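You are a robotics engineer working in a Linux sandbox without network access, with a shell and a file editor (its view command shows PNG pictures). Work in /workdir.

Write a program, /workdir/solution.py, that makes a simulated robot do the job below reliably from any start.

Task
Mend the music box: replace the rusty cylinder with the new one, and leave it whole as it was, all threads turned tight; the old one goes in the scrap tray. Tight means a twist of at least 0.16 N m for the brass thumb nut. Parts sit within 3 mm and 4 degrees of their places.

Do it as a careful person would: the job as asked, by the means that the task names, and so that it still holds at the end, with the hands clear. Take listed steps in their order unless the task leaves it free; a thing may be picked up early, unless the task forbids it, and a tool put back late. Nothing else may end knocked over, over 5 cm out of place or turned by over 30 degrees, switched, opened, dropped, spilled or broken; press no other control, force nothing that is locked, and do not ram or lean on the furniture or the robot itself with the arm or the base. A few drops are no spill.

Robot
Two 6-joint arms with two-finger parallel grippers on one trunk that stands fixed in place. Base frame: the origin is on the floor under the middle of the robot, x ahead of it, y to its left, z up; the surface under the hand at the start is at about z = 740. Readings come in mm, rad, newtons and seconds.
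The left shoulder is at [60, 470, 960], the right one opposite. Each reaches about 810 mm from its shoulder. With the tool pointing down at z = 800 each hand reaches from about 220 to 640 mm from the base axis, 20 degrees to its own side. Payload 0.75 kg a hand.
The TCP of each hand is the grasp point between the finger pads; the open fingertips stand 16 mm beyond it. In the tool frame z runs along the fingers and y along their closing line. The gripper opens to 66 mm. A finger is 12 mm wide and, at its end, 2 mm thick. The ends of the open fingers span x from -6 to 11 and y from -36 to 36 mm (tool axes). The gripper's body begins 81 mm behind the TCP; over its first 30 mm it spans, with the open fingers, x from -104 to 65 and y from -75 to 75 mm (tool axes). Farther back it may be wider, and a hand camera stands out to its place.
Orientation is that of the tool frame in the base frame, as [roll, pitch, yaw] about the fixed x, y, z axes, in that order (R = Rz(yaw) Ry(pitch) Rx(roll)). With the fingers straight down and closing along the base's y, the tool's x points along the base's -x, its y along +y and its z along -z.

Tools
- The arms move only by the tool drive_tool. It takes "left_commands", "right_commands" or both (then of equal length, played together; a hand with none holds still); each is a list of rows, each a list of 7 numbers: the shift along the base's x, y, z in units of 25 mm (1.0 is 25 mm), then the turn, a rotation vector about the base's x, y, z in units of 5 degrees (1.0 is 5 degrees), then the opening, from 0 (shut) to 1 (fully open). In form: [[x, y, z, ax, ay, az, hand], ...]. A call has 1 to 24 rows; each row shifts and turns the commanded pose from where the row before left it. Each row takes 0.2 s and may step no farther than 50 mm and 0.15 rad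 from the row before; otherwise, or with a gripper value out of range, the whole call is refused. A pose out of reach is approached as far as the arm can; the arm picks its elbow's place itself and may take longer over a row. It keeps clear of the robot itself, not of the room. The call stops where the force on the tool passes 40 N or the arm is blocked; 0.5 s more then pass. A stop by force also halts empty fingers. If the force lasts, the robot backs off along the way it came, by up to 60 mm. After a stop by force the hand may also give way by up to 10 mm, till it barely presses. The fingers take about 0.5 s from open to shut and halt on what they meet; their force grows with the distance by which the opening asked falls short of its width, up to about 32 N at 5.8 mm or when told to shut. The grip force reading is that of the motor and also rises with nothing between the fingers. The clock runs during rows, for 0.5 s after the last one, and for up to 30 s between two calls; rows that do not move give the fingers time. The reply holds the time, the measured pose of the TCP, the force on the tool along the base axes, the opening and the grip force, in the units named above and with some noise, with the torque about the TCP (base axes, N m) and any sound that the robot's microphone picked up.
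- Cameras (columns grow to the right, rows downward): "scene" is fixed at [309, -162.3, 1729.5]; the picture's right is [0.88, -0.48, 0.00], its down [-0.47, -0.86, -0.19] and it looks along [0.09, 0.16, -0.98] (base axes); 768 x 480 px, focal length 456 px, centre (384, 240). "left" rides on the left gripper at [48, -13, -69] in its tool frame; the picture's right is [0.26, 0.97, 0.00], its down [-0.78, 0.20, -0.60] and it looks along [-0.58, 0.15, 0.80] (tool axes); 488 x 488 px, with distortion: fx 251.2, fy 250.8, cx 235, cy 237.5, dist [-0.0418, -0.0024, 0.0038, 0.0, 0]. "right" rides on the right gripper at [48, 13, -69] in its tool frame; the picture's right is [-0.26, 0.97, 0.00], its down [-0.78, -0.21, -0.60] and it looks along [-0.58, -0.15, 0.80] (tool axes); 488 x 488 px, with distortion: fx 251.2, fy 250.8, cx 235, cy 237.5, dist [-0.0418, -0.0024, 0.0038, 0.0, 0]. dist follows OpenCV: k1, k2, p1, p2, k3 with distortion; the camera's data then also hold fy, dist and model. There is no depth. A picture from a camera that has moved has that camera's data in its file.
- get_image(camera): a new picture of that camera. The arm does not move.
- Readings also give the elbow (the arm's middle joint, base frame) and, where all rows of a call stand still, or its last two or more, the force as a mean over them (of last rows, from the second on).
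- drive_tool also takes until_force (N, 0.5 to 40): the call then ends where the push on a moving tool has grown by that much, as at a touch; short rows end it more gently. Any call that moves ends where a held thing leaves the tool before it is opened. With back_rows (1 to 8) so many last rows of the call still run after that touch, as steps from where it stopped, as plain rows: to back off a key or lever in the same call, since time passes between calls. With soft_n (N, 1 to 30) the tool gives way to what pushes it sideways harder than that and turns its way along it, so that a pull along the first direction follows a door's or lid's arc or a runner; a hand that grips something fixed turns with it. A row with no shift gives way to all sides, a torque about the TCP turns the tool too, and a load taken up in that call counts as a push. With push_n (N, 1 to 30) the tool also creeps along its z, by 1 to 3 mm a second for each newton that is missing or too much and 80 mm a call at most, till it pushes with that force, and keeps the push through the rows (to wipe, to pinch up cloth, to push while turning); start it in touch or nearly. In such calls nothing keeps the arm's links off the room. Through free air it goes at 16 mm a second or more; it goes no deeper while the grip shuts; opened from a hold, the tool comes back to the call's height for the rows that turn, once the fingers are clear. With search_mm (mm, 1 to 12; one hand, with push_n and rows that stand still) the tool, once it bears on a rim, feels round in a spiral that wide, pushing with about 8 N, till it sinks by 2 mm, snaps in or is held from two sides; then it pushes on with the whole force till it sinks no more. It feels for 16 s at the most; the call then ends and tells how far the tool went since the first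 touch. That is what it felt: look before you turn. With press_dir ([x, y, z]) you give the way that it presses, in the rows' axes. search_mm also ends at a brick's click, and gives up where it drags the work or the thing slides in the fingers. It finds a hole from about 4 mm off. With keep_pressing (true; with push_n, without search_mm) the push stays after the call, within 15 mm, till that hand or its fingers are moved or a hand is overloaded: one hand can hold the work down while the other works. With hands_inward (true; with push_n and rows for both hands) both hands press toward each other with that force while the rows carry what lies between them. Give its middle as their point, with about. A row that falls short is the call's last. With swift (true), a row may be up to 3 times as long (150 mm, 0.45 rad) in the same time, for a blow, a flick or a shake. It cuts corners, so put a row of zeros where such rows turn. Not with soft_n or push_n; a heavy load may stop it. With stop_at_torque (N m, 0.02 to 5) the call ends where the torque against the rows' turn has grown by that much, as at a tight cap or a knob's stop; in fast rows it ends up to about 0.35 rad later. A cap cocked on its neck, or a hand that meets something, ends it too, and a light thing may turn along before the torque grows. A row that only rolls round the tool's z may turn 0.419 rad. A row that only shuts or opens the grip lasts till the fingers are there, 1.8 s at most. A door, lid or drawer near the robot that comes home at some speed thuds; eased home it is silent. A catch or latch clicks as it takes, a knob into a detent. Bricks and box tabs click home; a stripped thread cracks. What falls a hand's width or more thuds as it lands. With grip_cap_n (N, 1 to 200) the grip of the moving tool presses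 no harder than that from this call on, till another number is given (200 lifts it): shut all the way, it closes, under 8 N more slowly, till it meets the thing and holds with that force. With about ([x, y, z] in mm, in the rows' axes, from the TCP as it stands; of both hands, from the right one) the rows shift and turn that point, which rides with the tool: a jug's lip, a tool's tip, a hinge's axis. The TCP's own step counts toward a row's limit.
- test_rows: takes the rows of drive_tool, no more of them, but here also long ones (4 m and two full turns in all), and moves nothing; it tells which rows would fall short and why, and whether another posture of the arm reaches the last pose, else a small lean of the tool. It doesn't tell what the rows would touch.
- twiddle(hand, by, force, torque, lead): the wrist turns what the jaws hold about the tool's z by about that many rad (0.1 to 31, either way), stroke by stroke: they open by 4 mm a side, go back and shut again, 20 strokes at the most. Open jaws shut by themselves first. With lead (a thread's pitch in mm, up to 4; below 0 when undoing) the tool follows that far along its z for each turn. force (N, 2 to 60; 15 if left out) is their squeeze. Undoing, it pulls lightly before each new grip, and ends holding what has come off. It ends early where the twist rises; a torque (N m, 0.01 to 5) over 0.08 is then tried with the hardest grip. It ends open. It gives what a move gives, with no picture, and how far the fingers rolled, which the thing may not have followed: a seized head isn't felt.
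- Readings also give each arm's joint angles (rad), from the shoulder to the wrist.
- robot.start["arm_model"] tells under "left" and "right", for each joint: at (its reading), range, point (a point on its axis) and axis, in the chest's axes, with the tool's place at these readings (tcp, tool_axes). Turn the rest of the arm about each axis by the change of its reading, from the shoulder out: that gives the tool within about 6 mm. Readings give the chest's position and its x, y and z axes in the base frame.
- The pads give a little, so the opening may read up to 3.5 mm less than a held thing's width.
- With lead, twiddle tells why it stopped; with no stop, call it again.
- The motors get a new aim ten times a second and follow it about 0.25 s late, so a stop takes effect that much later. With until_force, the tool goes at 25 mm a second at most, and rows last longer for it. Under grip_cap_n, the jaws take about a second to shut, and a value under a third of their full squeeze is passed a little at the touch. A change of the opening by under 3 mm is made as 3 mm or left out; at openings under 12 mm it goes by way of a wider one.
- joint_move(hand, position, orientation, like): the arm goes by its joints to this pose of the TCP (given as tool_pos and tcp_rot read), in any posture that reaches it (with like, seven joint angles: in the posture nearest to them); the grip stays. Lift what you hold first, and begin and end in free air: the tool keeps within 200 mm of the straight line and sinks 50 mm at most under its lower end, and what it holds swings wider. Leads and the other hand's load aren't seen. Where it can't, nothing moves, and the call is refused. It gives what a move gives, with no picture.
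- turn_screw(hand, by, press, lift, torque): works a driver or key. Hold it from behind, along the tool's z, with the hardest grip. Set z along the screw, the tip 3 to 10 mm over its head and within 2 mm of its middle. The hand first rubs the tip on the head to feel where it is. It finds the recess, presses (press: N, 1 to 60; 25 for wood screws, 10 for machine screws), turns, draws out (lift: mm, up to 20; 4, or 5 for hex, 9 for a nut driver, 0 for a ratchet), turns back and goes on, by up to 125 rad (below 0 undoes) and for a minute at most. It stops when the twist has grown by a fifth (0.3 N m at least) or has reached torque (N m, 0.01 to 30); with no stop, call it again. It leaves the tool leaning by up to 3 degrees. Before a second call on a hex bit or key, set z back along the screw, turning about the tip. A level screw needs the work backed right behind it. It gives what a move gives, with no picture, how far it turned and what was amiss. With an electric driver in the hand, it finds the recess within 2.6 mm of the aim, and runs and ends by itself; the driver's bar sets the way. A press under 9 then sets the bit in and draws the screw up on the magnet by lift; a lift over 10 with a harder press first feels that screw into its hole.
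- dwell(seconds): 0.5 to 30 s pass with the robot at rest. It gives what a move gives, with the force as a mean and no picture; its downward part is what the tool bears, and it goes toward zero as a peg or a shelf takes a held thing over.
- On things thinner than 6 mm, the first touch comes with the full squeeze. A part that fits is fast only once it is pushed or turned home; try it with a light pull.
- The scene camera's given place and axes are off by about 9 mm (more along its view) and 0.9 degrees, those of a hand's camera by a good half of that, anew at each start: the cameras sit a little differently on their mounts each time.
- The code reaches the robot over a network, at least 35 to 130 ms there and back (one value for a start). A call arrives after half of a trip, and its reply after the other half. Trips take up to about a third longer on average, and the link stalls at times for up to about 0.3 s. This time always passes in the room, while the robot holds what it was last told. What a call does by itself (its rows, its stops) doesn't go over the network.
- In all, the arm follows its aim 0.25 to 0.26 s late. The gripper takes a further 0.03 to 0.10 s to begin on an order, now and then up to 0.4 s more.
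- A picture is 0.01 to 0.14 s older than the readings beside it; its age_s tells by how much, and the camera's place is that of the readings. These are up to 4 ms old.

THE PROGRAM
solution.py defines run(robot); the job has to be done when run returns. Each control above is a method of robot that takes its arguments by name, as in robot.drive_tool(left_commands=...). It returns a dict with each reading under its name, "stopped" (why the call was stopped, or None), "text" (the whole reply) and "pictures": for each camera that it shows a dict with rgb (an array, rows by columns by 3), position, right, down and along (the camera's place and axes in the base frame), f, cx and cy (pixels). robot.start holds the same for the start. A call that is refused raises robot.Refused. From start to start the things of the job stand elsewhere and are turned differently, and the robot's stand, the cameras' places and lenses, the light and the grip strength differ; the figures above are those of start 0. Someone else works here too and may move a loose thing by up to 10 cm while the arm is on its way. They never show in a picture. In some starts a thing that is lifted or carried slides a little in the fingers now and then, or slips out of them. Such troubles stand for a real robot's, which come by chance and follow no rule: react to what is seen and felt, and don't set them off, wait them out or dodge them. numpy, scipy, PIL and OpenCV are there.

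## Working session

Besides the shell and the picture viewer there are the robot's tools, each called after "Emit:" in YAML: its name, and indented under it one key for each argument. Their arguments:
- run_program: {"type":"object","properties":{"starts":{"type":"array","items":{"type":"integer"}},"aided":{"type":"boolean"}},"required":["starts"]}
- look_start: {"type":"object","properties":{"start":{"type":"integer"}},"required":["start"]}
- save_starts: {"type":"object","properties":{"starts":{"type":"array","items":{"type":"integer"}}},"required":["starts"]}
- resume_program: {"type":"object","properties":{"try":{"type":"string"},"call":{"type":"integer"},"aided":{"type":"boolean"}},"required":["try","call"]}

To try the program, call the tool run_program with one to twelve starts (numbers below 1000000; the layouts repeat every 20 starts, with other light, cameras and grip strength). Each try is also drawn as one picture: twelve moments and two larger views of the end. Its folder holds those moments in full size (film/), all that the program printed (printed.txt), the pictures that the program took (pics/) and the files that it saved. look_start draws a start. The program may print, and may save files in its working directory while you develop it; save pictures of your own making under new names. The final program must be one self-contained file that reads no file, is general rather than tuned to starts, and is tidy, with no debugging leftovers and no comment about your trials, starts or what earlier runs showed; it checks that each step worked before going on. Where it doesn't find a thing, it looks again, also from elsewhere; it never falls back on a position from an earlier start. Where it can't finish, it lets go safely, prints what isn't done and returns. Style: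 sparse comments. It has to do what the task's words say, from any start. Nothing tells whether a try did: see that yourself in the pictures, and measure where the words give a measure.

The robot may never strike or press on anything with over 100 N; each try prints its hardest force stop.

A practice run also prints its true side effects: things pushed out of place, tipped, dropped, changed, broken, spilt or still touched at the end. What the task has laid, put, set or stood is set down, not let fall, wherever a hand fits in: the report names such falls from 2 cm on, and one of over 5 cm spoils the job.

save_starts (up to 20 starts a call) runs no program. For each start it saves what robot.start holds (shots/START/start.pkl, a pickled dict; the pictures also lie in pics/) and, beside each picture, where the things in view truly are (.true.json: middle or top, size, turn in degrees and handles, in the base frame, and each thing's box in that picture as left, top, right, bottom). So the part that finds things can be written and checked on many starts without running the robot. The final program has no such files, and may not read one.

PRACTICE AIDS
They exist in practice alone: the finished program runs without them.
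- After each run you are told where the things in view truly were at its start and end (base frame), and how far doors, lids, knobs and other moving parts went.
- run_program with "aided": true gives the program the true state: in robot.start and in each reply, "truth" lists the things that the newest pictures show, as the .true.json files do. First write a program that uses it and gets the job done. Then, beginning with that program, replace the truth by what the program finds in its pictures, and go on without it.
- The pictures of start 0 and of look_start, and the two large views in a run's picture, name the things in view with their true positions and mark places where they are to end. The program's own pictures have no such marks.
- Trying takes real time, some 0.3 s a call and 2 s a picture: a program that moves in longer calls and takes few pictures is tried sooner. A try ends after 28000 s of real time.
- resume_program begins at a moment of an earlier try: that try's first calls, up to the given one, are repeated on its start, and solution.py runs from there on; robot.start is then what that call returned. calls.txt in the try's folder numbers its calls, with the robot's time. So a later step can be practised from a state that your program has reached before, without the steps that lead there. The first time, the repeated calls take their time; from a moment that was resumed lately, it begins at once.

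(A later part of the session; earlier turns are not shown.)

```bash
cd /workdir; cat src/a_base.py src/b_arm.py
```

```text
import collections
import contextlib
import functools
import itertools

import cv2
import numpy as np
from scipy.spatial import ConvexHull, cKDTree
from scipy.spatial.transform import Rotation

TABLE_Z, MAT_Z = 740.0, 746.0
MAT_CENTRE = np.array([0.0, 10.0, MAT_Z])
MAT_HALF = np.array([180.0, 430.0])
PITCH = 20.0
FULL_OPEN = 66.0
JOINTS = [0, 1, 3, 4, 5, 6]
UP = np.array([0.0, 0.0, 1.0])
FINGER = [(-2, 0, 16), (9, 0, 16), (-2, 3, 16), (9, 3, 16), (-10, 0, -20), (11, 0, -5), (12.5, 10, -5),
          (-12, 4, -50), (18, 3, -50), (18, 32, -45), (-12, 32, -45)]
KNUCKLE = list(itertools.product((-12, 19), (4, 60), (-33, -57))) + [(25, 4, -45), (25, 60, -45)]


class Failed(Exception):
    """A step could not be done."""


def rot(v):
    return cv2.Rodrigues(np.asarray(v, float))[0]


def rotvec(R):
    return Rotation.from_matrix(R).as_rotvec()


def unit(v):
    v = np.asarray(v, float)
    return v / np.maximum(np.linalg.norm(v, axis=-1, keepdims=True), 1e-12)


def wrap(a, period=2 * np.pi):
    return (a + period / 2) % period - period / 2


def nearest_rotation(M):
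    u, _, vt = np.linalg.svd(np.asarray(M, float))
    return u @ vt


class Pose:
    def __init__(self, p=(0, 0, 0), R=None):
        self.p = np.array(p, float)
        self.R = np.eye(3) if R is None else np.array(R, float)

    def __mul__(self, other):
        return Pose(self(other.p), self.R @ other.R)

    def __call__(self, points):
        return np.asarray(points, float) @ self.R.T + self.p

    def inv(self):
        return Pose(-self.p @ self.R, self.R.T)

    def moved(self, d):
        """Shifted by d[:3] and turned about its origin by d[3:], in the outer axes."""
        return Pose(self.p + d[:3], rot(d[3:]) @ self.R if len(d) > 3 else self.R)

    def raised(self, dz):
        return Pose(self.p + dz * UP, self.R)

    def minus(self, other):
        return np.r_[self.p - other.p, rotvec(self.R @ other.R.T)]

    @property
    def yaw(self):
        return np.arctan2(-self.R[0, 1], self.R[1, 1])

    @property
    def tilt(self):
        return np.arccos(np.clip(self.R[2, 2], -1, 1))


def flat(x, y, z, yaw=0.0):
    return Pose((x, y, z), rot(yaw * UP))


def hand_down(p, heading, lean=0.0):
    """Tool pose with the camera looking along heading; lean swings the fingers that way."""
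    return Pose(p, rot(heading * UP) @ rot([0, -lean, 0]) @ np.diag([-1.0, 1.0, -1.0]))


def off_mat(points):
    """How far points lie outside the board's border; below zero on the board."""
    return (np.abs(np.asarray(points)[..., :2] - MAT_CENTRE[:2]) - MAT_HALF).max(-1)


def ground(point):
    return TABLE_Z if off_mat(point) > 0 else MAT_Z


def finger_corners(opening):
    return [(np.array(part, float) + [0, opening / 2, 0]) * [1, side, 1]
            for side in (1, -1) for part in (FINGER, KNUCKLE)]


class View:
    """A picture with its lens and the camera's pose."""

    def __init__(self, picture):
        self.rgb = np.asarray(picture['rgb'], np.uint8)
        self.f = np.array([picture['f'], picture.get('fy', picture['f'])], float)
        self.c = np.array([picture['cx'], picture['cy']], float)
        self.dist = np.array(picture.get('dist', np.zeros(5)), float)
        axes = np.array([picture['right'], picture['down'], picture['along']], float).T
        self.given = self.pose = Pose(picture['position'], nearest_rotation(axes))
        self.smooth = cv2.GaussianBlur(self.rgb.astype(np.float32), (0, 0), 0.8)
        self.light = cv2.GaussianBlur(self.smooth.mean(2), (0, 0), 6) + 20
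        self.free = np.ones(self.rgb.shape[:2], bool)
        self.tool, self.opening = None, FULL_OPEN

    def mask_fingers(self):
        mask = np.zeros(self.free.shape, np.uint8)
        for corners in finger_corners(self.opening):
            uv = self.project(self.tool((corners[:, None] + corners).reshape(-1, 3) / 2))
            cv2.fillConvexPoly(mask, cv2.convexHull(uv.astype(np.int32)), 1)
        self.free = cv2.dilate(mask, np.ones((7, 7), np.uint8)) == 0

    def project(self, points):
        q = (np.asarray(points, float) - self.pose.p) @ self.pose.R
        xy = q[..., :2] / np.maximum(q[..., 2:], 1e-3)
        x, y = xy[..., 0], xy[..., 1]
        r2 = np.minimum(x * x + y * y, 4.0)
        k1, k2, p1, p2, k3 = self.dist
        g = 1 + r2 * (k1 + r2 * (k2 + r2 * k3))
        u = x * g + 2 * p1 * x * y + p2 * (r2 + 2 * x * x)
        v = y * g + p1 * (r2 + 2 * y * y) + 2 * p2 * x * y
        return np.clip(np.stack([u, v], -1) * self.f + self.c, -1e4, 1e4)

    def rays(self, uv):
        """Rays through pixels, in the camera's axes."""
        uv = np.asarray(uv, float)
        K = np.array([[self.f[0], 0, self.c[0]], [0, self.f[1], self.c[1]], [0, 0, 1]])
        n = cv2.undistortPointsIter(uv.reshape(-1, 1, 2), K, self.dist, None, None, (3, 20, 1e-8))
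        return np.concatenate([n.reshape(uv.shape), np.ones(uv.shape[:-1] + (1,))], -1)

    def on_level(self, uv, z):
        d = self.rays(uv) @ self.pose.R.T
        return self.pose.p + d * ((z - self.pose.p[2]) / np.minimum(d[..., 2], -1e-3))[..., None]

    def contains(self, uv, margin=3):
        return np.all((uv >= margin) & (uv < np.array(self.free.shape[::-1]) - margin), axis=-1)

    def sees(self, uv):
        h, w = self.free.shape
        return self.contains(uv) & self.free[np.clip(uv[..., 1], 0, h - 1).astype(int),
                                             np.clip(uv[..., 0], 0, w - 1).astype(int)]

    def sample(self, uv, image=None):
        image = self.smooth if image is None else image
        m = uv.reshape(-1, uv.shape[-2], 2).astype(np.float32)
        out = cv2.remap(image, m[..., 0], m[..., 1], cv2.INTER_LINEAR, borderMode=cv2.BORDER_REPLICATE)
        return out.reshape(uv.shape[:-1] + image.shape[2:])


def is_blue(c):
    r, g, b = c[..., 0], c[..., 1], c[..., 2]
    return (b > 1.2 * r + 2) & (b > 1.12 * g) & (g > 0.98 * r) & (b > 25)


def grid_points(view):
    """Points on the mat's printed lines: rays and normals of the planes through the lines."""
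    f = view.rgb.astype(np.float32)
    g = cv2.GaussianBlur(np.log(f[..., :2].mean(2) + 12), (0, 0), 1.3)
    gx, gy = cv2.Sobel(g, -1, 1, 0) / 8, cv2.Sobel(g, -1, 0, 1) / 8
    xx, yy, xy = cv2.Sobel(g, -1, 2, 0) / 4, cv2.Sobel(g, -1, 0, 2) / 4, cv2.Sobel(g, -1, 1, 1) / 4
    root = np.hypot((xx - yy) / 2, xy)
    across, along = root - (xx + yy) / 2, np.abs((xx + yy) / 2 + root)
    angle = 0.5 * np.arctan2(-2 * xy, yy - xx)
    nx, ny = np.cos(angle), np.sin(angle)
    t = (gx * nx + gy * ny) / np.maximum(across, 1e-9)
    blue = is_blue(cv2.GaussianBlur(f, (0, 0), 1.5)) & view.free
    blue = cv2.erode(blue.astype(np.uint8), np.ones((5, 5), np.uint8), borderValue=0) > 0
    if blue.sum() < 500:
        return np.zeros((0, 3)), np.zeros((0, 3))
    ok = blue & (across > 3 * np.median(along[blue])) & (along < 0.6 * across)
    ok &= (np.abs(t * nx) <= 0.55) & (np.abs(t * ny) <= 0.55)
    field = np.dstack([np.cos(2 * angle), np.sin(2 * angle), np.ones_like(g)]) * (ok * across)[..., None]
    field = cv2.GaussianBlur(field, (0, 0), 2.5)
    ok &= np.hypot(field[..., 0], field[..., 1]) > 0.75 * field[..., 2]
    _, labels, stats, _ = cv2.connectedComponentsWithStats(ok.astype(np.uint8))
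    v, u = np.nonzero(ok & (stats[labels, 4] >= 5))
    if len(u) < 10:
        return np.zeros((0, 3)), np.zeros((0, 3))
    a = 0.5 * np.arctan2(field[v, u, 1], field[v, u, 0])
    uv = np.c_[u + (t * nx)[v, u], v + (t * ny)[v, u]]
    rays = view.rays(uv)
    return rays, unit(np.cross(rays, view.rays(uv + np.c_[-np.sin(a), np.cos(a)])))


def search_grid(rays, normals, guess):
    """Coarse camera pose from the lines' directions and spacing, nearest to the guess."""
    R = guess.R
    keep = unit(rays @ R.T)[:, 2] < -0.35
    rays, normals = rays[keep], normals[keep]
    rows = np.arange(len(rays))
    for scale in (0.2, 0.15, 0.1, 0.07, 0.05, 0.04, 0.04, 0.04):
        N = normals @ R.T
        k = (np.abs(N[:, 1]) < np.abs(N[:, 0])).astype(int)
        e, J = N[rows, k], np.cross(N, np.eye(3)[k])
        w = 1 / (1 + (e / scale) ** 2) ** 2
        R = rot(-np.linalg.solve(J.T @ (J * w[:, None]) + np.eye(3), J.T @ (w * e))) @ R
    D = unit(rays @ R.T)
    slope, w = D[rows, 1 - k] / -D[:, 2], D[:, 2] ** 4 * (np.abs(e) < 0.12)
    heights = guess.p[2] - MAT_Z + np.arange(-35, 35, 0.5)
    Z = np.array([np.exp(2j * np.pi * heights[:, None] * slope[k != j] / PITCH) @ w[k != j] for j in (0, 1)])
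    i = np.abs(Z).sum(0).argmax()
    xy = guess.p[:2] + wrap(-np.angle(Z[:, i]) * PITCH / (2 * np.pi) - guess.p[:2], PITCH)
    return Pose((*xy, heights[i] + MAT_Z), R)


def fit_grid(rays, normals, pose, prior, prior_info, focal):
    """Refines a camera pose on the grid; gives it with its information and the inliers."""
    N = normals @ pose.R.T
    keep = (unit(rays @ pose.R.T)[:, 2] < -0.3) & (np.abs(N[:, :2]).min(1) < 0.15)
    rays, k = rays[keep], (np.abs(N[keep, 1]) > np.abs(N[keep, 0])).astype(int)
    if len(rays) < 60:
        return pose, np.zeros((6, 6)), 0, 0.0
    rows = np.arange(len(rays))
    for scale in (6, 4, 3, 2, 1.5, 1, 0.7, 0.5, 0.5, 0.5):
        D, h = rays @ pose.R.T, pose.p[2] - MAT_Z
        line = np.round((pose.p[k] - h * D[rows, k] / D[:, 2]) / PITCH) * PITCH
        N = np.zeros((len(rays), 3))
        N[rows, k], N[:, 2] = h, line - pose.p[k]
        gain = focal / np.linalg.norm((N @ pose.R)[:, :2], axis=1)
        e = (N * D).sum(1) * gain
        J = np.c_[np.zeros((len(rays), 2)), D[rows, k], np.cross(D, N)]
        J[rows, k] = -D[:, 2]
        J *= gain[:, None]
        spacing = -PITCH * D[:, 2] * gain
        w = 0.25 * (spacing > 6) / (1 + (e / np.clip(spacing / 6, 0.3, scale)) ** 2) ** 2
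        info, pull = J.T @ (J * w[:, None]), J.T @ (w * e)
        pose = pose.moved(-np.linalg.solve(info + prior_info, pull + prior_info @ pose.minus(prior)))
    inliers = np.abs(e) < 0.8
    return pose.moved(-np.linalg.solve(info + 0.02 * prior_info, pull)), info, inliers.sum(), inliers.mean()


def mat_offset(view):
    """Whole grid steps by which to shift a view so that the board's border fits, and how much of it shows."""
    steps = PITCH * np.array(list(itertools.product(range(-10, 11), range(-18, 19), [0])))
    counts = np.zeros((2, len(steps)))
    for axis, side in itertools.product((0, 1), (-1, 1)):
        out, half = side * np.eye(3)[axis], MAT_HALF[1 - axis]
        border = (MAT_CENTRE + out * MAT_HALF[axis]
                  + np.arange(15 - half, half - 10, 10)[:, None] * np.eye(3)[1 - axis]) - steps[:, None]
        uv = [view.project(border + gap * out) for gap in (-6, 7)]
        inner, outer = [view.sample(a) + 1 for a in uv]
        redder = outer[..., 0] / outer[..., 2] > np.maximum(1.6 * inner[..., 0] / inner[..., 2], 1.05)
        steep = unit(border - view.pose.p)[..., 2] < -0.45
        counts[axis] += (view.sees(uv[0]) & view.sees(uv[1]) & steep & is_blue(inner) & redder).sum(1)
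    best = np.sqrt(counts).sum(0).argmax()
    return steps[best], 10 * counts[:, best].min()
CAMERA_MOUNT = {
    'left': Pose((47.5, -12.8, -70.0), nearest_rotation(
        [[0.255, -0.776, -0.577], [0.967, 0.205, 0.152], [0.0, -0.596, 0.803]])),
    'right': Pose((47.5, 12.8, -69.2), nearest_rotation(
        [[-0.256, -0.776, -0.576], [0.967, -0.205, -0.154], [0.001, -0.596, 0.803]])),
}
# Errors of an arm: joint zeros, foot, camera mount, sag, and a remainder that depends on the posture.
ERROR_SD = np.r_[0.015, 0.01, 0.01, 0.06, 0.03, 0.04, 8, 8, 4, 0.004, 0.006, 0.02,
                 5, 5, 5, 0.007, 0.007, 0.007, 0.005, 0.005, 0.5, 0.5, 0.4, 0.0015, 0.0015, 0.001]
FRICTION_BAND = np.array([3.2, 12.0, 9.0, 2.0, 3.5, 3.0]) * 1e-3
DROOP = np.array([0, -14.0, -8.0, 0, 0, 0]) * 1e-3
LEAST_STEP = np.array([1.0, 3.0, 3.0, 1.5, 1.5, 1.5]) * 1e-3
# Outlines of an open finger's end: the tip's edge, the pad's front edge, the back.
FINGER_FAR = [((0, 0, 15.25), (7.5, 0, 15.25)), ((-2.45, 0, 13), (-9.7, 0, -20)), ((8.4, 2.5, 13), (12.1, 10, -5))]
FINGER_NEAR = [((0, 0, 14.45), (7.5, 0, 14.1)), ((-1.6, 0, 13), (-4.15, 0, -20)), ((8.6, 2.5, 13), (12.35, 10, -5))]


class Arm:
    def __init__(self, cell, name):
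        self.cell, self.name = cell, name
        start = cell.reading
        model = start['arm_model'][name]
        chest = Pose(start['chest position'], nearest_rotation(np.array(start['chest axes']).T))
        self.zero = np.array(model['at'])[JOINTS]
        self.limits = np.array(model['range'])[JOINTS]
        self.points = chest(np.array(model['point'])[JOINTS])
        self.axes = unit(np.array(model['axis'])[JOINTS]) @ chest.R.T
        self.home = chest * Pose(model['tcp'], nearest_rotation(np.array(model['tool_axes']).T))
        self.errors, self.cov = np.zeros(26), np.diag(ERROR_SD ** 2)
        self.q = self.zero.copy()
        self.bias = np.zeros(6)
        self.read()
        self.q_seen, self.slack = self.q.copy(), np.zeros(6)
        self.grip = 1.0
        self.axis, self.axis_samples = -UP, 0
        self.view = None

    def get(self, what):
        return self.cell.reading[f'{self.name}_{what}']

    @property
    def opening(self):
        return float(self.get('opening'))

    @property
    def force(self):
        return self.cell.base.R @ self.get('force')

    def read(self):
        self.read_pose = Pose(self.get('tool_pos'), Rotation.from_euler('xyz', self.get('tcp_rot')).as_matrix())
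        self.q = self.solve(self.read_pose.moved(self.bias), np.array(self.get('joint angles'))[JOINTS], self.chain)

    def chain(self, q):
        """Nominal tool pose in the base frame, and its Jacobian."""
        link, axes, points = Pose(), [], []
        for axis, point, angle in zip(self.axes, self.points, q - self.zero):
            axes.append(link.R @ axis)
            points.append(link(point))
            R = rot(axis * angle)
            link = link * Pose(point - R @ point, R)
        tool, axes = link * self.home, np.array(axes)
        return tool, np.vstack([np.cross(axes, tool.p - np.array(points)).T, axes.T])

    def true_chain(self, q, errors=None):
        """True tool pose in the mat's frame, and its Jacobian."""
        x = self.errors if errors is None else errors
        lever = self.chain(q)[1][2] / 400
        tool, J = self.chain(q + x[:6] + np.r_[0, x[18:20] * lever[1:3], 0, 0, 0])
        foot = Pose(self.points[1])
        frame = self.cell.base * foot.moved(x[6:12]) * foot.inv()
        return (frame * tool).moved(x[20:]), np.vstack([frame.R @ J[:3], frame.R @ J[3:]])

    def mount(self, errors=None):
        return CAMERA_MOUNT[self.name].moved((self.errors if errors is None else errors)[12:18])

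    @property
    def pose(self):
        return self.true_chain(self.q)[0]

    @property
    def aim(self):
        """The commanded joints. Each trails its command by its droop and its slack."""
        return self.q + DROOP + self.slack

    @property
    def foot(self):
        return self.cell.base(self.points[1] + self.errors[6:9])[:2]
< truncated lines 348-354 >
...::-1])

    def solve(self, pose, q, chain):
        q = q.copy()
        for _ in range(40):
            tool, J = chain(q)
            e = pose.minus(tool)
            if np.abs(e * [1, 1, 1, 200, 200, 200]).max() < 0.005:
                break
            W = np.array([1, 1, 1, 200, 200, 200])[:, None] * J
            step = np.linalg.solve(W.T @ W + 20 * np.eye(6), W.T @ (e * [1, 1, 1, 200, 200, 200]))
            q += step / max(1.0, np.abs(step).max() / 0.4)
            q[2] = max(q[2], 0.1)
        return q

    def joints_for(self, pose):
        """Joint readings that bring the true tool to this pose, or None if out of reach."""
        if self.stretch(pose) > 600:
            return None
        turn = (-1 if self.name == 'left' else 1) * wrap(self.bearing(pose.p) - self.cell.base.yaw)
        seed = np.array([turn, 0.5, 1.5, 0.0, 1.1, turn])
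        tool, J = self.true_chain(seed)
        seed[5] += wrap(pose.yaw - tool.yaw) * np.sign(J[5, 5])
        q = self.solve(pose, seed, self.true_chain)
        q[5] = wrap(q[5])
        miss = pose.minus(self.true_chain(q)[0])
        inside = np.all(q > self.limits[:, 0] + 0.06) and np.all(q < self.limits[:, 1] - 0.06)
        return q if inside and q[2] > 0.4 and np.linalg.norm(miss[:3]) < 0.5 else None

    def call(self, method, **arguments):
        self.cell.reading = getattr(self.cell.robot, method)(**arguments)
        self.read()
        return self.cell.reading

    def drive(self, rows, **options):
        rows = [[float(v) for v in row] + [float(self.grip)] for row in rows]
        reply = self.call('drive_tool', **{f'{self.name}_commands': rows}, **options)
        for row in rows:
            self.axis = rot(np.radians(5) * np.array(row[3:6])) @ self.axis
        if reply['stopped']:
            self.slack, self.axis_samples = np.zeros(6), 0
        return reply['stopped']

    def refine_axis(self):
        """The commanded tool's axis follows from the rows played, and from the joints as a mean over free moves."""
        off = self.chain(self.aim)[0].R[:, 2] - self.axis
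        self.axis_samples = min(self.axis_samples + 1, 7) if np.linalg.norm(off) < 0.035 else 1
        self.axis = unit(self.axis + off / self.axis_samples)

    def rest(self, rows=2, **options):
        return self.drive(np.zeros((rows, 6)), **options)

    def follow(self, path, loaded=False, **options):
        """Plays commanded poses (base frame); tells why it stopped, if it did."""
        before, aim = self.q.copy(), self.chain(self.aim)[0]
        path = split_steps(aim, path)
        for i in range(0, len(path), 24):
            part, last = path[i:i + 24], self.q.copy()
            rows = [b.minus(a) / np.r_[[25.0] * 3, [np.radians(5)] * 3] for a, b in zip([aim] + part, part)]
            stopped = self.drive(rows, **options)
            if stopped:
                return stopped
            aim = part[-1]
        lag = self.solve(aim, self.q, self.chain) - self.q - DROOP
        moved = self.q - (last if len(path) % 24 > 3 else before)
        self.slack = lag if loaded else np.where(np.abs(moved) > 2 * LEAST_STEP, FRICTION_BAND * np.sign(moved),
                                                 np.clip(lag, -FRICTION_BAND, FRICTION_BAND))
        if not loaded and len(path) > 2:
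            self.refine_axis()
        return None

    def nudge(self, d):
        """Shifts and turns the command by d, on top of whatever it leads the tool by."""
        aim, step = self.aim, self.solve(self.pose.moved(d), self.q, self.true_chain) - self.q
        n = int(np.linalg.norm(d[:3]) / 6) + 1
        return self.follow([self.chain(aim + step * (i + 1) / n)[0] for i in range(n)], loaded=True)

    def relax(self):
        """Takes the command back to where the tool is, so that it presses on nothing."""
        self.follow([self.chain(self.q + DROOP)[0]], loaded=True)

    def steer(self, goal, step=25.0, turn=0.13, **options):
        """Goes straight to these joint readings, leading each joint by its friction."""
        change = goal - self.q
        lead = DROOP + FRICTION_BAND * np.sign(change) * (np.abs(change) > LEAST_STEP / 2)
        a, b = self.chain(self.q)[0], self.chain(goal)[0]
        sweep = np.linalg.norm(b.minus(a)[3:]) if abs(change[5]) < 2 else np.abs(change[[0, 4, 5]]).sum()
        n = int(np.ceil(max(np.linalg.norm(b.p - a.p) / step, sweep / turn, 1)))
        pace = np.r_[0.4, np.ones(n - 1), 0.5, 0.15] if n > 2 else np.ones(n)
        path = []
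        for t in np.cumsum(pace) / pace.sum():
            between = self.q + t * change
            q = self.solve(Pose(a.p + t * (b.p - a.p), self.chain(between)[0].R), between, self.chain)
            path.append(self.chain(q + lead)[0])
        return self.follow(path, **options)

    def move(self, pose, **options):
        goal = self.joints_for(pose)
        if goal is None:
            raise Failed(f'the {self.name} hand cannot reach {np.round(pose.p)}')
        return self.steer(goal, **options)

    def roll(self, angle, step=0.4, **options):
        """Turns the tool about its own axis, counterclockwise as seen from behind it."""
        n = int(np.ceil(abs(angle) / step))
        row = np.r_[0, 0, 0, -self.axis * angle / n / np.radians(5)]
        for i in range(0, n, 24):
            stopped = self.drive([row] * min(n - i, 24), **options)
            if stopped:
                return stopped
        self.slack[5] = FRICTION_BAND[5] * np.sign(angle)
        return None

    def set_grip(self, width, **options):
        self.grip = float(np.clip(width / FULL_OPEN, 0, 1))
        self.rest(1, **options)

    def absorb(self, H, residual, noise):
        gain = self.cov @ H.T @ np.linalg.inv(H @ self.cov @ H.T + noise)
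        self.errors += gain @ residual
        self.cov -= gain @ H @ self.cov
        self.cov = (self.cov + self.cov.T) / 2

    def camera(self, q, errors=None):
        return self.true_chain(q, errors)[0] * self.mount(errors)

    def camera_slopes(self, q):
        pose = self.camera(q)
        return np.array([self.camera(q, self.errors + 1e-3 * s).minus(pose) for s in np.diag(ERROR_SD)]).T / (
            1e-3 * ERROR_SD)

    def snap(self):
        view = View(self.cell.robot.get_image(camera=self.name)['pictures'][self.name])
        tool = view.given * CAMERA_MOUNT[self.name].inv()
        view.q = self.solve(tool, self.q, self.chain)
        view.tool, view.opening = tool * CAMERA_MOUNT[self.name] * self.mount().inv(), self.opening
        view.mask_fingers()
        self.bias += 0.3 * (tool.minus(self.read_pose) - self.bias)
        self.q = view.q.copy()
        return view

    def forget(self, q):
        """Lets the part of the errors that depends on the posture fade, as the arm has moved."""
        keep = np.exp(-np.linalg.norm(q - self.q_seen) / 0.6 - 0.03)
        fade = np.r_[np.ones(20), np.full(6, keep)]
        self.errors *= fade
        self.cov = self.cov * np.outer(fade, fade) + np.diag((1 - fade ** 2) * ERROR_SD ** 2)
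        self.cov[[6, 7, 11], [6, 7, 11]] += np.array([0.05, 0.05, 1e-4]) ** 2
        self.q_seen = q

    def learn(self, view, measured, info):
        noise = np.linalg.inv(info + 1e-9 * np.eye(6)) + np.diag([0.1, 0.1, 0.1, 4e-4, 4e-4, 4e-4]) ** 2
        errors, cov = self.errors.copy(), self.cov.copy()
        for _ in range(2):
            H = self.camera_slopes(view.q)
            residual = measured.minus(self.camera(view.q)) + H @ (self.errors - errors)
            self.errors, self.cov = errors.copy(), cov.copy()
            self.absorb(H, residual, noise)

    def look(self, view=None):
        """Takes a picture, finds the camera's true pose on the mat's grid, and learns from it."""
        view = view or self.snap()
        self.forget(view.q)
        guess, H = self.camera(view.q), self.camera_slopes(view.q)
        spread = H @ self.cov @ H.T + np.diag([1.5, 1.5, 1.5, 0.005, 0.005, 0.005]) ** 2
        rays, normals = grid_points(view)
        fit = (guess, None, 0, 0.0)
        if len(rays) > 100:
            fit = fit_grid(rays, normals, guess, guess, np.linalg.inv(spread), view.f[0])
            if fit[3] < 0.8 and len(rays) > 500:
                coarse = search_grid(rays, normals, guess)
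                other = fit_grid(rays, normals, coarse, guess, np.linalg.inv(spread) / 25, view.f[0])
                fit = max(fit, other, key=lambda item: item[2])
        measured, info, count, share = fit
        if count > 100 and share > 0.7:
            jump = measured.minus(guess)
            if jump @ np.linalg.solve(H @ self.cov @ H.T + np.linalg.inv(info + 1e-9 * np.eye(6)), jump) > 40:
                self.cov[20:, 20:] += np.diag(jump ** 2)
            self.learn(view, measured, info)
        view.tool = self.true_chain(view.q)[0]
        view.pose = view.tool * self.mount()
        self.view = view
        return view

    def calibrate_mount(self, view, image, least):
        """Finds where the camera sits on the hand from the outlines of the open fingers."""
        grey = np.log(image.mean(2) + 25)
        points, owners = [], []
        for side in (1, -1):
            lines = FINGER_NEAR if (side < 0) == (self.name == 'left') else FINGER_FAR
            for (a, b), n in zip(lines, (8, 24, 20)):
                points.append((np.linspace(a, b, n) + [0, self.opening / 2, 0]) * [1, side, 1])
                owners.append([3, side * (self.opening / 2 + 2), 4])

        def outline(shift):
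            view.pose = self.mount().moved(shift)
            uv = [view.project(p) for p in points]
            normals = [unit((a[-1] - a[0])[::-1] * [-1, 1]) for a in uv]
            normals = [n * np.sign(n @ (a.mean(0) - view.project(o))) for n, a, o in zip(normals, uv, owners)]
            return np.vstack(uv), np.vstack([np.tile(n, (len(a), 1)) for n, a in zip(normals, uv)])

        world_pose = view.pose
        normals, shift = outline(np.zeros(3))[1][::3], np.zeros(3)
        for size, blur in ((2.0, 5), (0.5, 2)):
            shifts = shift + size * np.array(list(itertools.product(range(-11, 12), repeat=3)))
            uv = view.project(np.vstack(points)[::3] - shifts[:, None])
            contrast = view.sample(uv + blur * normals, grey) - view.sample(uv - blur * normals, grey)
            shift = shifts[np.clip(contrast, -0.3, 0.3).mean(1).argmax()]
        shift, prior = np.r_[shift, 0, 0, 0], np.diag([0, 0, 0, 1, 1, 1] / ERROR_SD[12:18] ** 2) + 0.01 * np.eye(6)
        for reach in (5, 4, 3, 2, 2):
            uv, normals = outline(shift)
            J = np.stack([((outline(shift + d * 1e-3)[0] - uv) * normals).sum(1) * 1e3 for d in np.eye(6)], -1)
            steps = np.arange(-reach, reach + 0.01, 0.25)
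            profile = view.sample(uv[:, None] + steps[:, None] * normals[:, None], image).mean(2)
            slope = cv2.GaussianBlur(np.gradient(profile, axis=1), (9, 1), 2)
            e = steps[slope.argmax(1)]
            w = (slope.max(1) > 1) / (1 + (e / (0.3 * reach)) ** 2) ** 2
            info = J.T @ (J * w[:, None])
            shift = shift + np.linalg.solve(info + prior, J.T @ (w * e) - prior @ shift)
        view.pose = world_pose
        good = (np.abs(e) < 0.8) & (slope.max(1) > 1)
        if good.mean() < least or min(good[:52].mean(), good[52:].mean()) < 0.4:
            return False
        noise = np.linalg.inv(info / 4 + 1e-3 * prior) + np.diag([0.3, 0.25, 0.4, 0, 0, 0]) ** 2
        self.absorb(np.eye(26)[12:18], shift, noise)
        return True


def split_steps(start, path):
    out = []
    for pose in path:
        d = pose.minus(start)
        n = int(np.ceil(max(np.linalg.norm(d[:3]) / 48, np.linalg.norm(d[3:]) / 0.145, 1)))
        out += [start.moved(d * (i + 1) / n) for i in range(n)]
        start = pose
    return out


class Cell:
    """The robot with its two arms, located on the mat. The mat's grid is the world frame."""

    def __init__(self, robot):
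        self.robot, self.reading = robot, robot.start
        self.base = Pose((-400, -40, 0))
        self.arms = self.left, self.right = Arm(self, 'left'), Arm(self, 'right')

    def locate(self):
        """Looks at the board with each hand to place the robot on it, and calibrates the hand cameras."""
        views = []
        for arm, side in ((self.left, 1), (self.right, -1)):
            brightest, placed = View(self.robot.start['pictures'][arm.name]).smooth, []
            for n, (x, y, z) in enumerate(((280, 340, 1030), (300, 230, 1040), (260, 400, 1060), (330, 170, 1000),
                                           (330, 300, 980))):
                arm.move(self.base * hand_down((x, side * y + 40, z), 0, -0.2))
                arm.rest()
                view = arm.snap()
                brightest = np.maximum(brightest, view.smooth)
                placed += [view] if self.place(arm, view) else []
                if n and placed and arm.calibrate_mount(view, brightest, 0.9 - 0.1 * n):
                    break
            else:
                raise Failed(f'the {arm.name} hand does not find the craft board')
            if arm is self.left:
                self.base = self.base.moved(np.r_[(placed[0].pose.p - arm.camera(placed[0].q).p)[:2], 0])
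            for view in placed:
                arm.forget(view.q)
                arm.learn(view, view.pose, view.info)
                view.tool = view.pose * arm.mount().inv()
                view.mask_fingers()
            views += placed
        return views

    def place(self, arm, view):
        """Finds a camera's pose from the board's grid and border alone."""
        rays, normals = grid_points(view)
        if len(rays) < 500:
            return False
        guess = arm.camera(view.q)
        view.pose, view.info, _, share = fit_grid(
            rays, normals, search_grid(rays, normals, guess), guess, np.eye(6) * 1e-3, view.f[0])
        shift, border = mat_offset(view)
        view.pose = view.pose.moved(shift)
        return share > 0.8 and border > 50 and (arm is self.left or np.abs(view.pose.p - guess.p).max() < 70)

    def follow_board(self, arm, view, moved):
        """Finds how much of a hand's move the board has shared. Gives the robot's shift in the board's frame."""
        guess = arm.camera(view.q)
        rays, normals = grid_points(view)
        loose = np.diag(1 / np.array([8, 8, 1.5, 0.005, 0.005, 0.03]) ** 2)
        trail = -moved * np.linspace(0, 1, int(np.linalg.norm(moved) / 4) + 2)[:, None]
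        fits = [fit_grid(rays, normals, guess.moved(d), guess.moved(d), loose, view.f[0]) for d in trail[::2]]
        jumps = [fit[0].minus(guess) for fit in fits if fit[2] > 200 and fit[3] > 0.8]
        jump = min(jumps, key=lambda d: np.linalg.norm(d[:3] - trail, axis=1).min() + np.linalg.norm(d) / 10,
                   default=np.zeros(6))
        if np.linalg.norm(jump[:2]) < 1.5 and abs(jump[5]) < 0.006:
            return Pose()
        shift = guess.moved(jump * (1, 1, 0, 0, 0, 1)) * guess.inv()
        self.base = shift * self.base
        return shift
```

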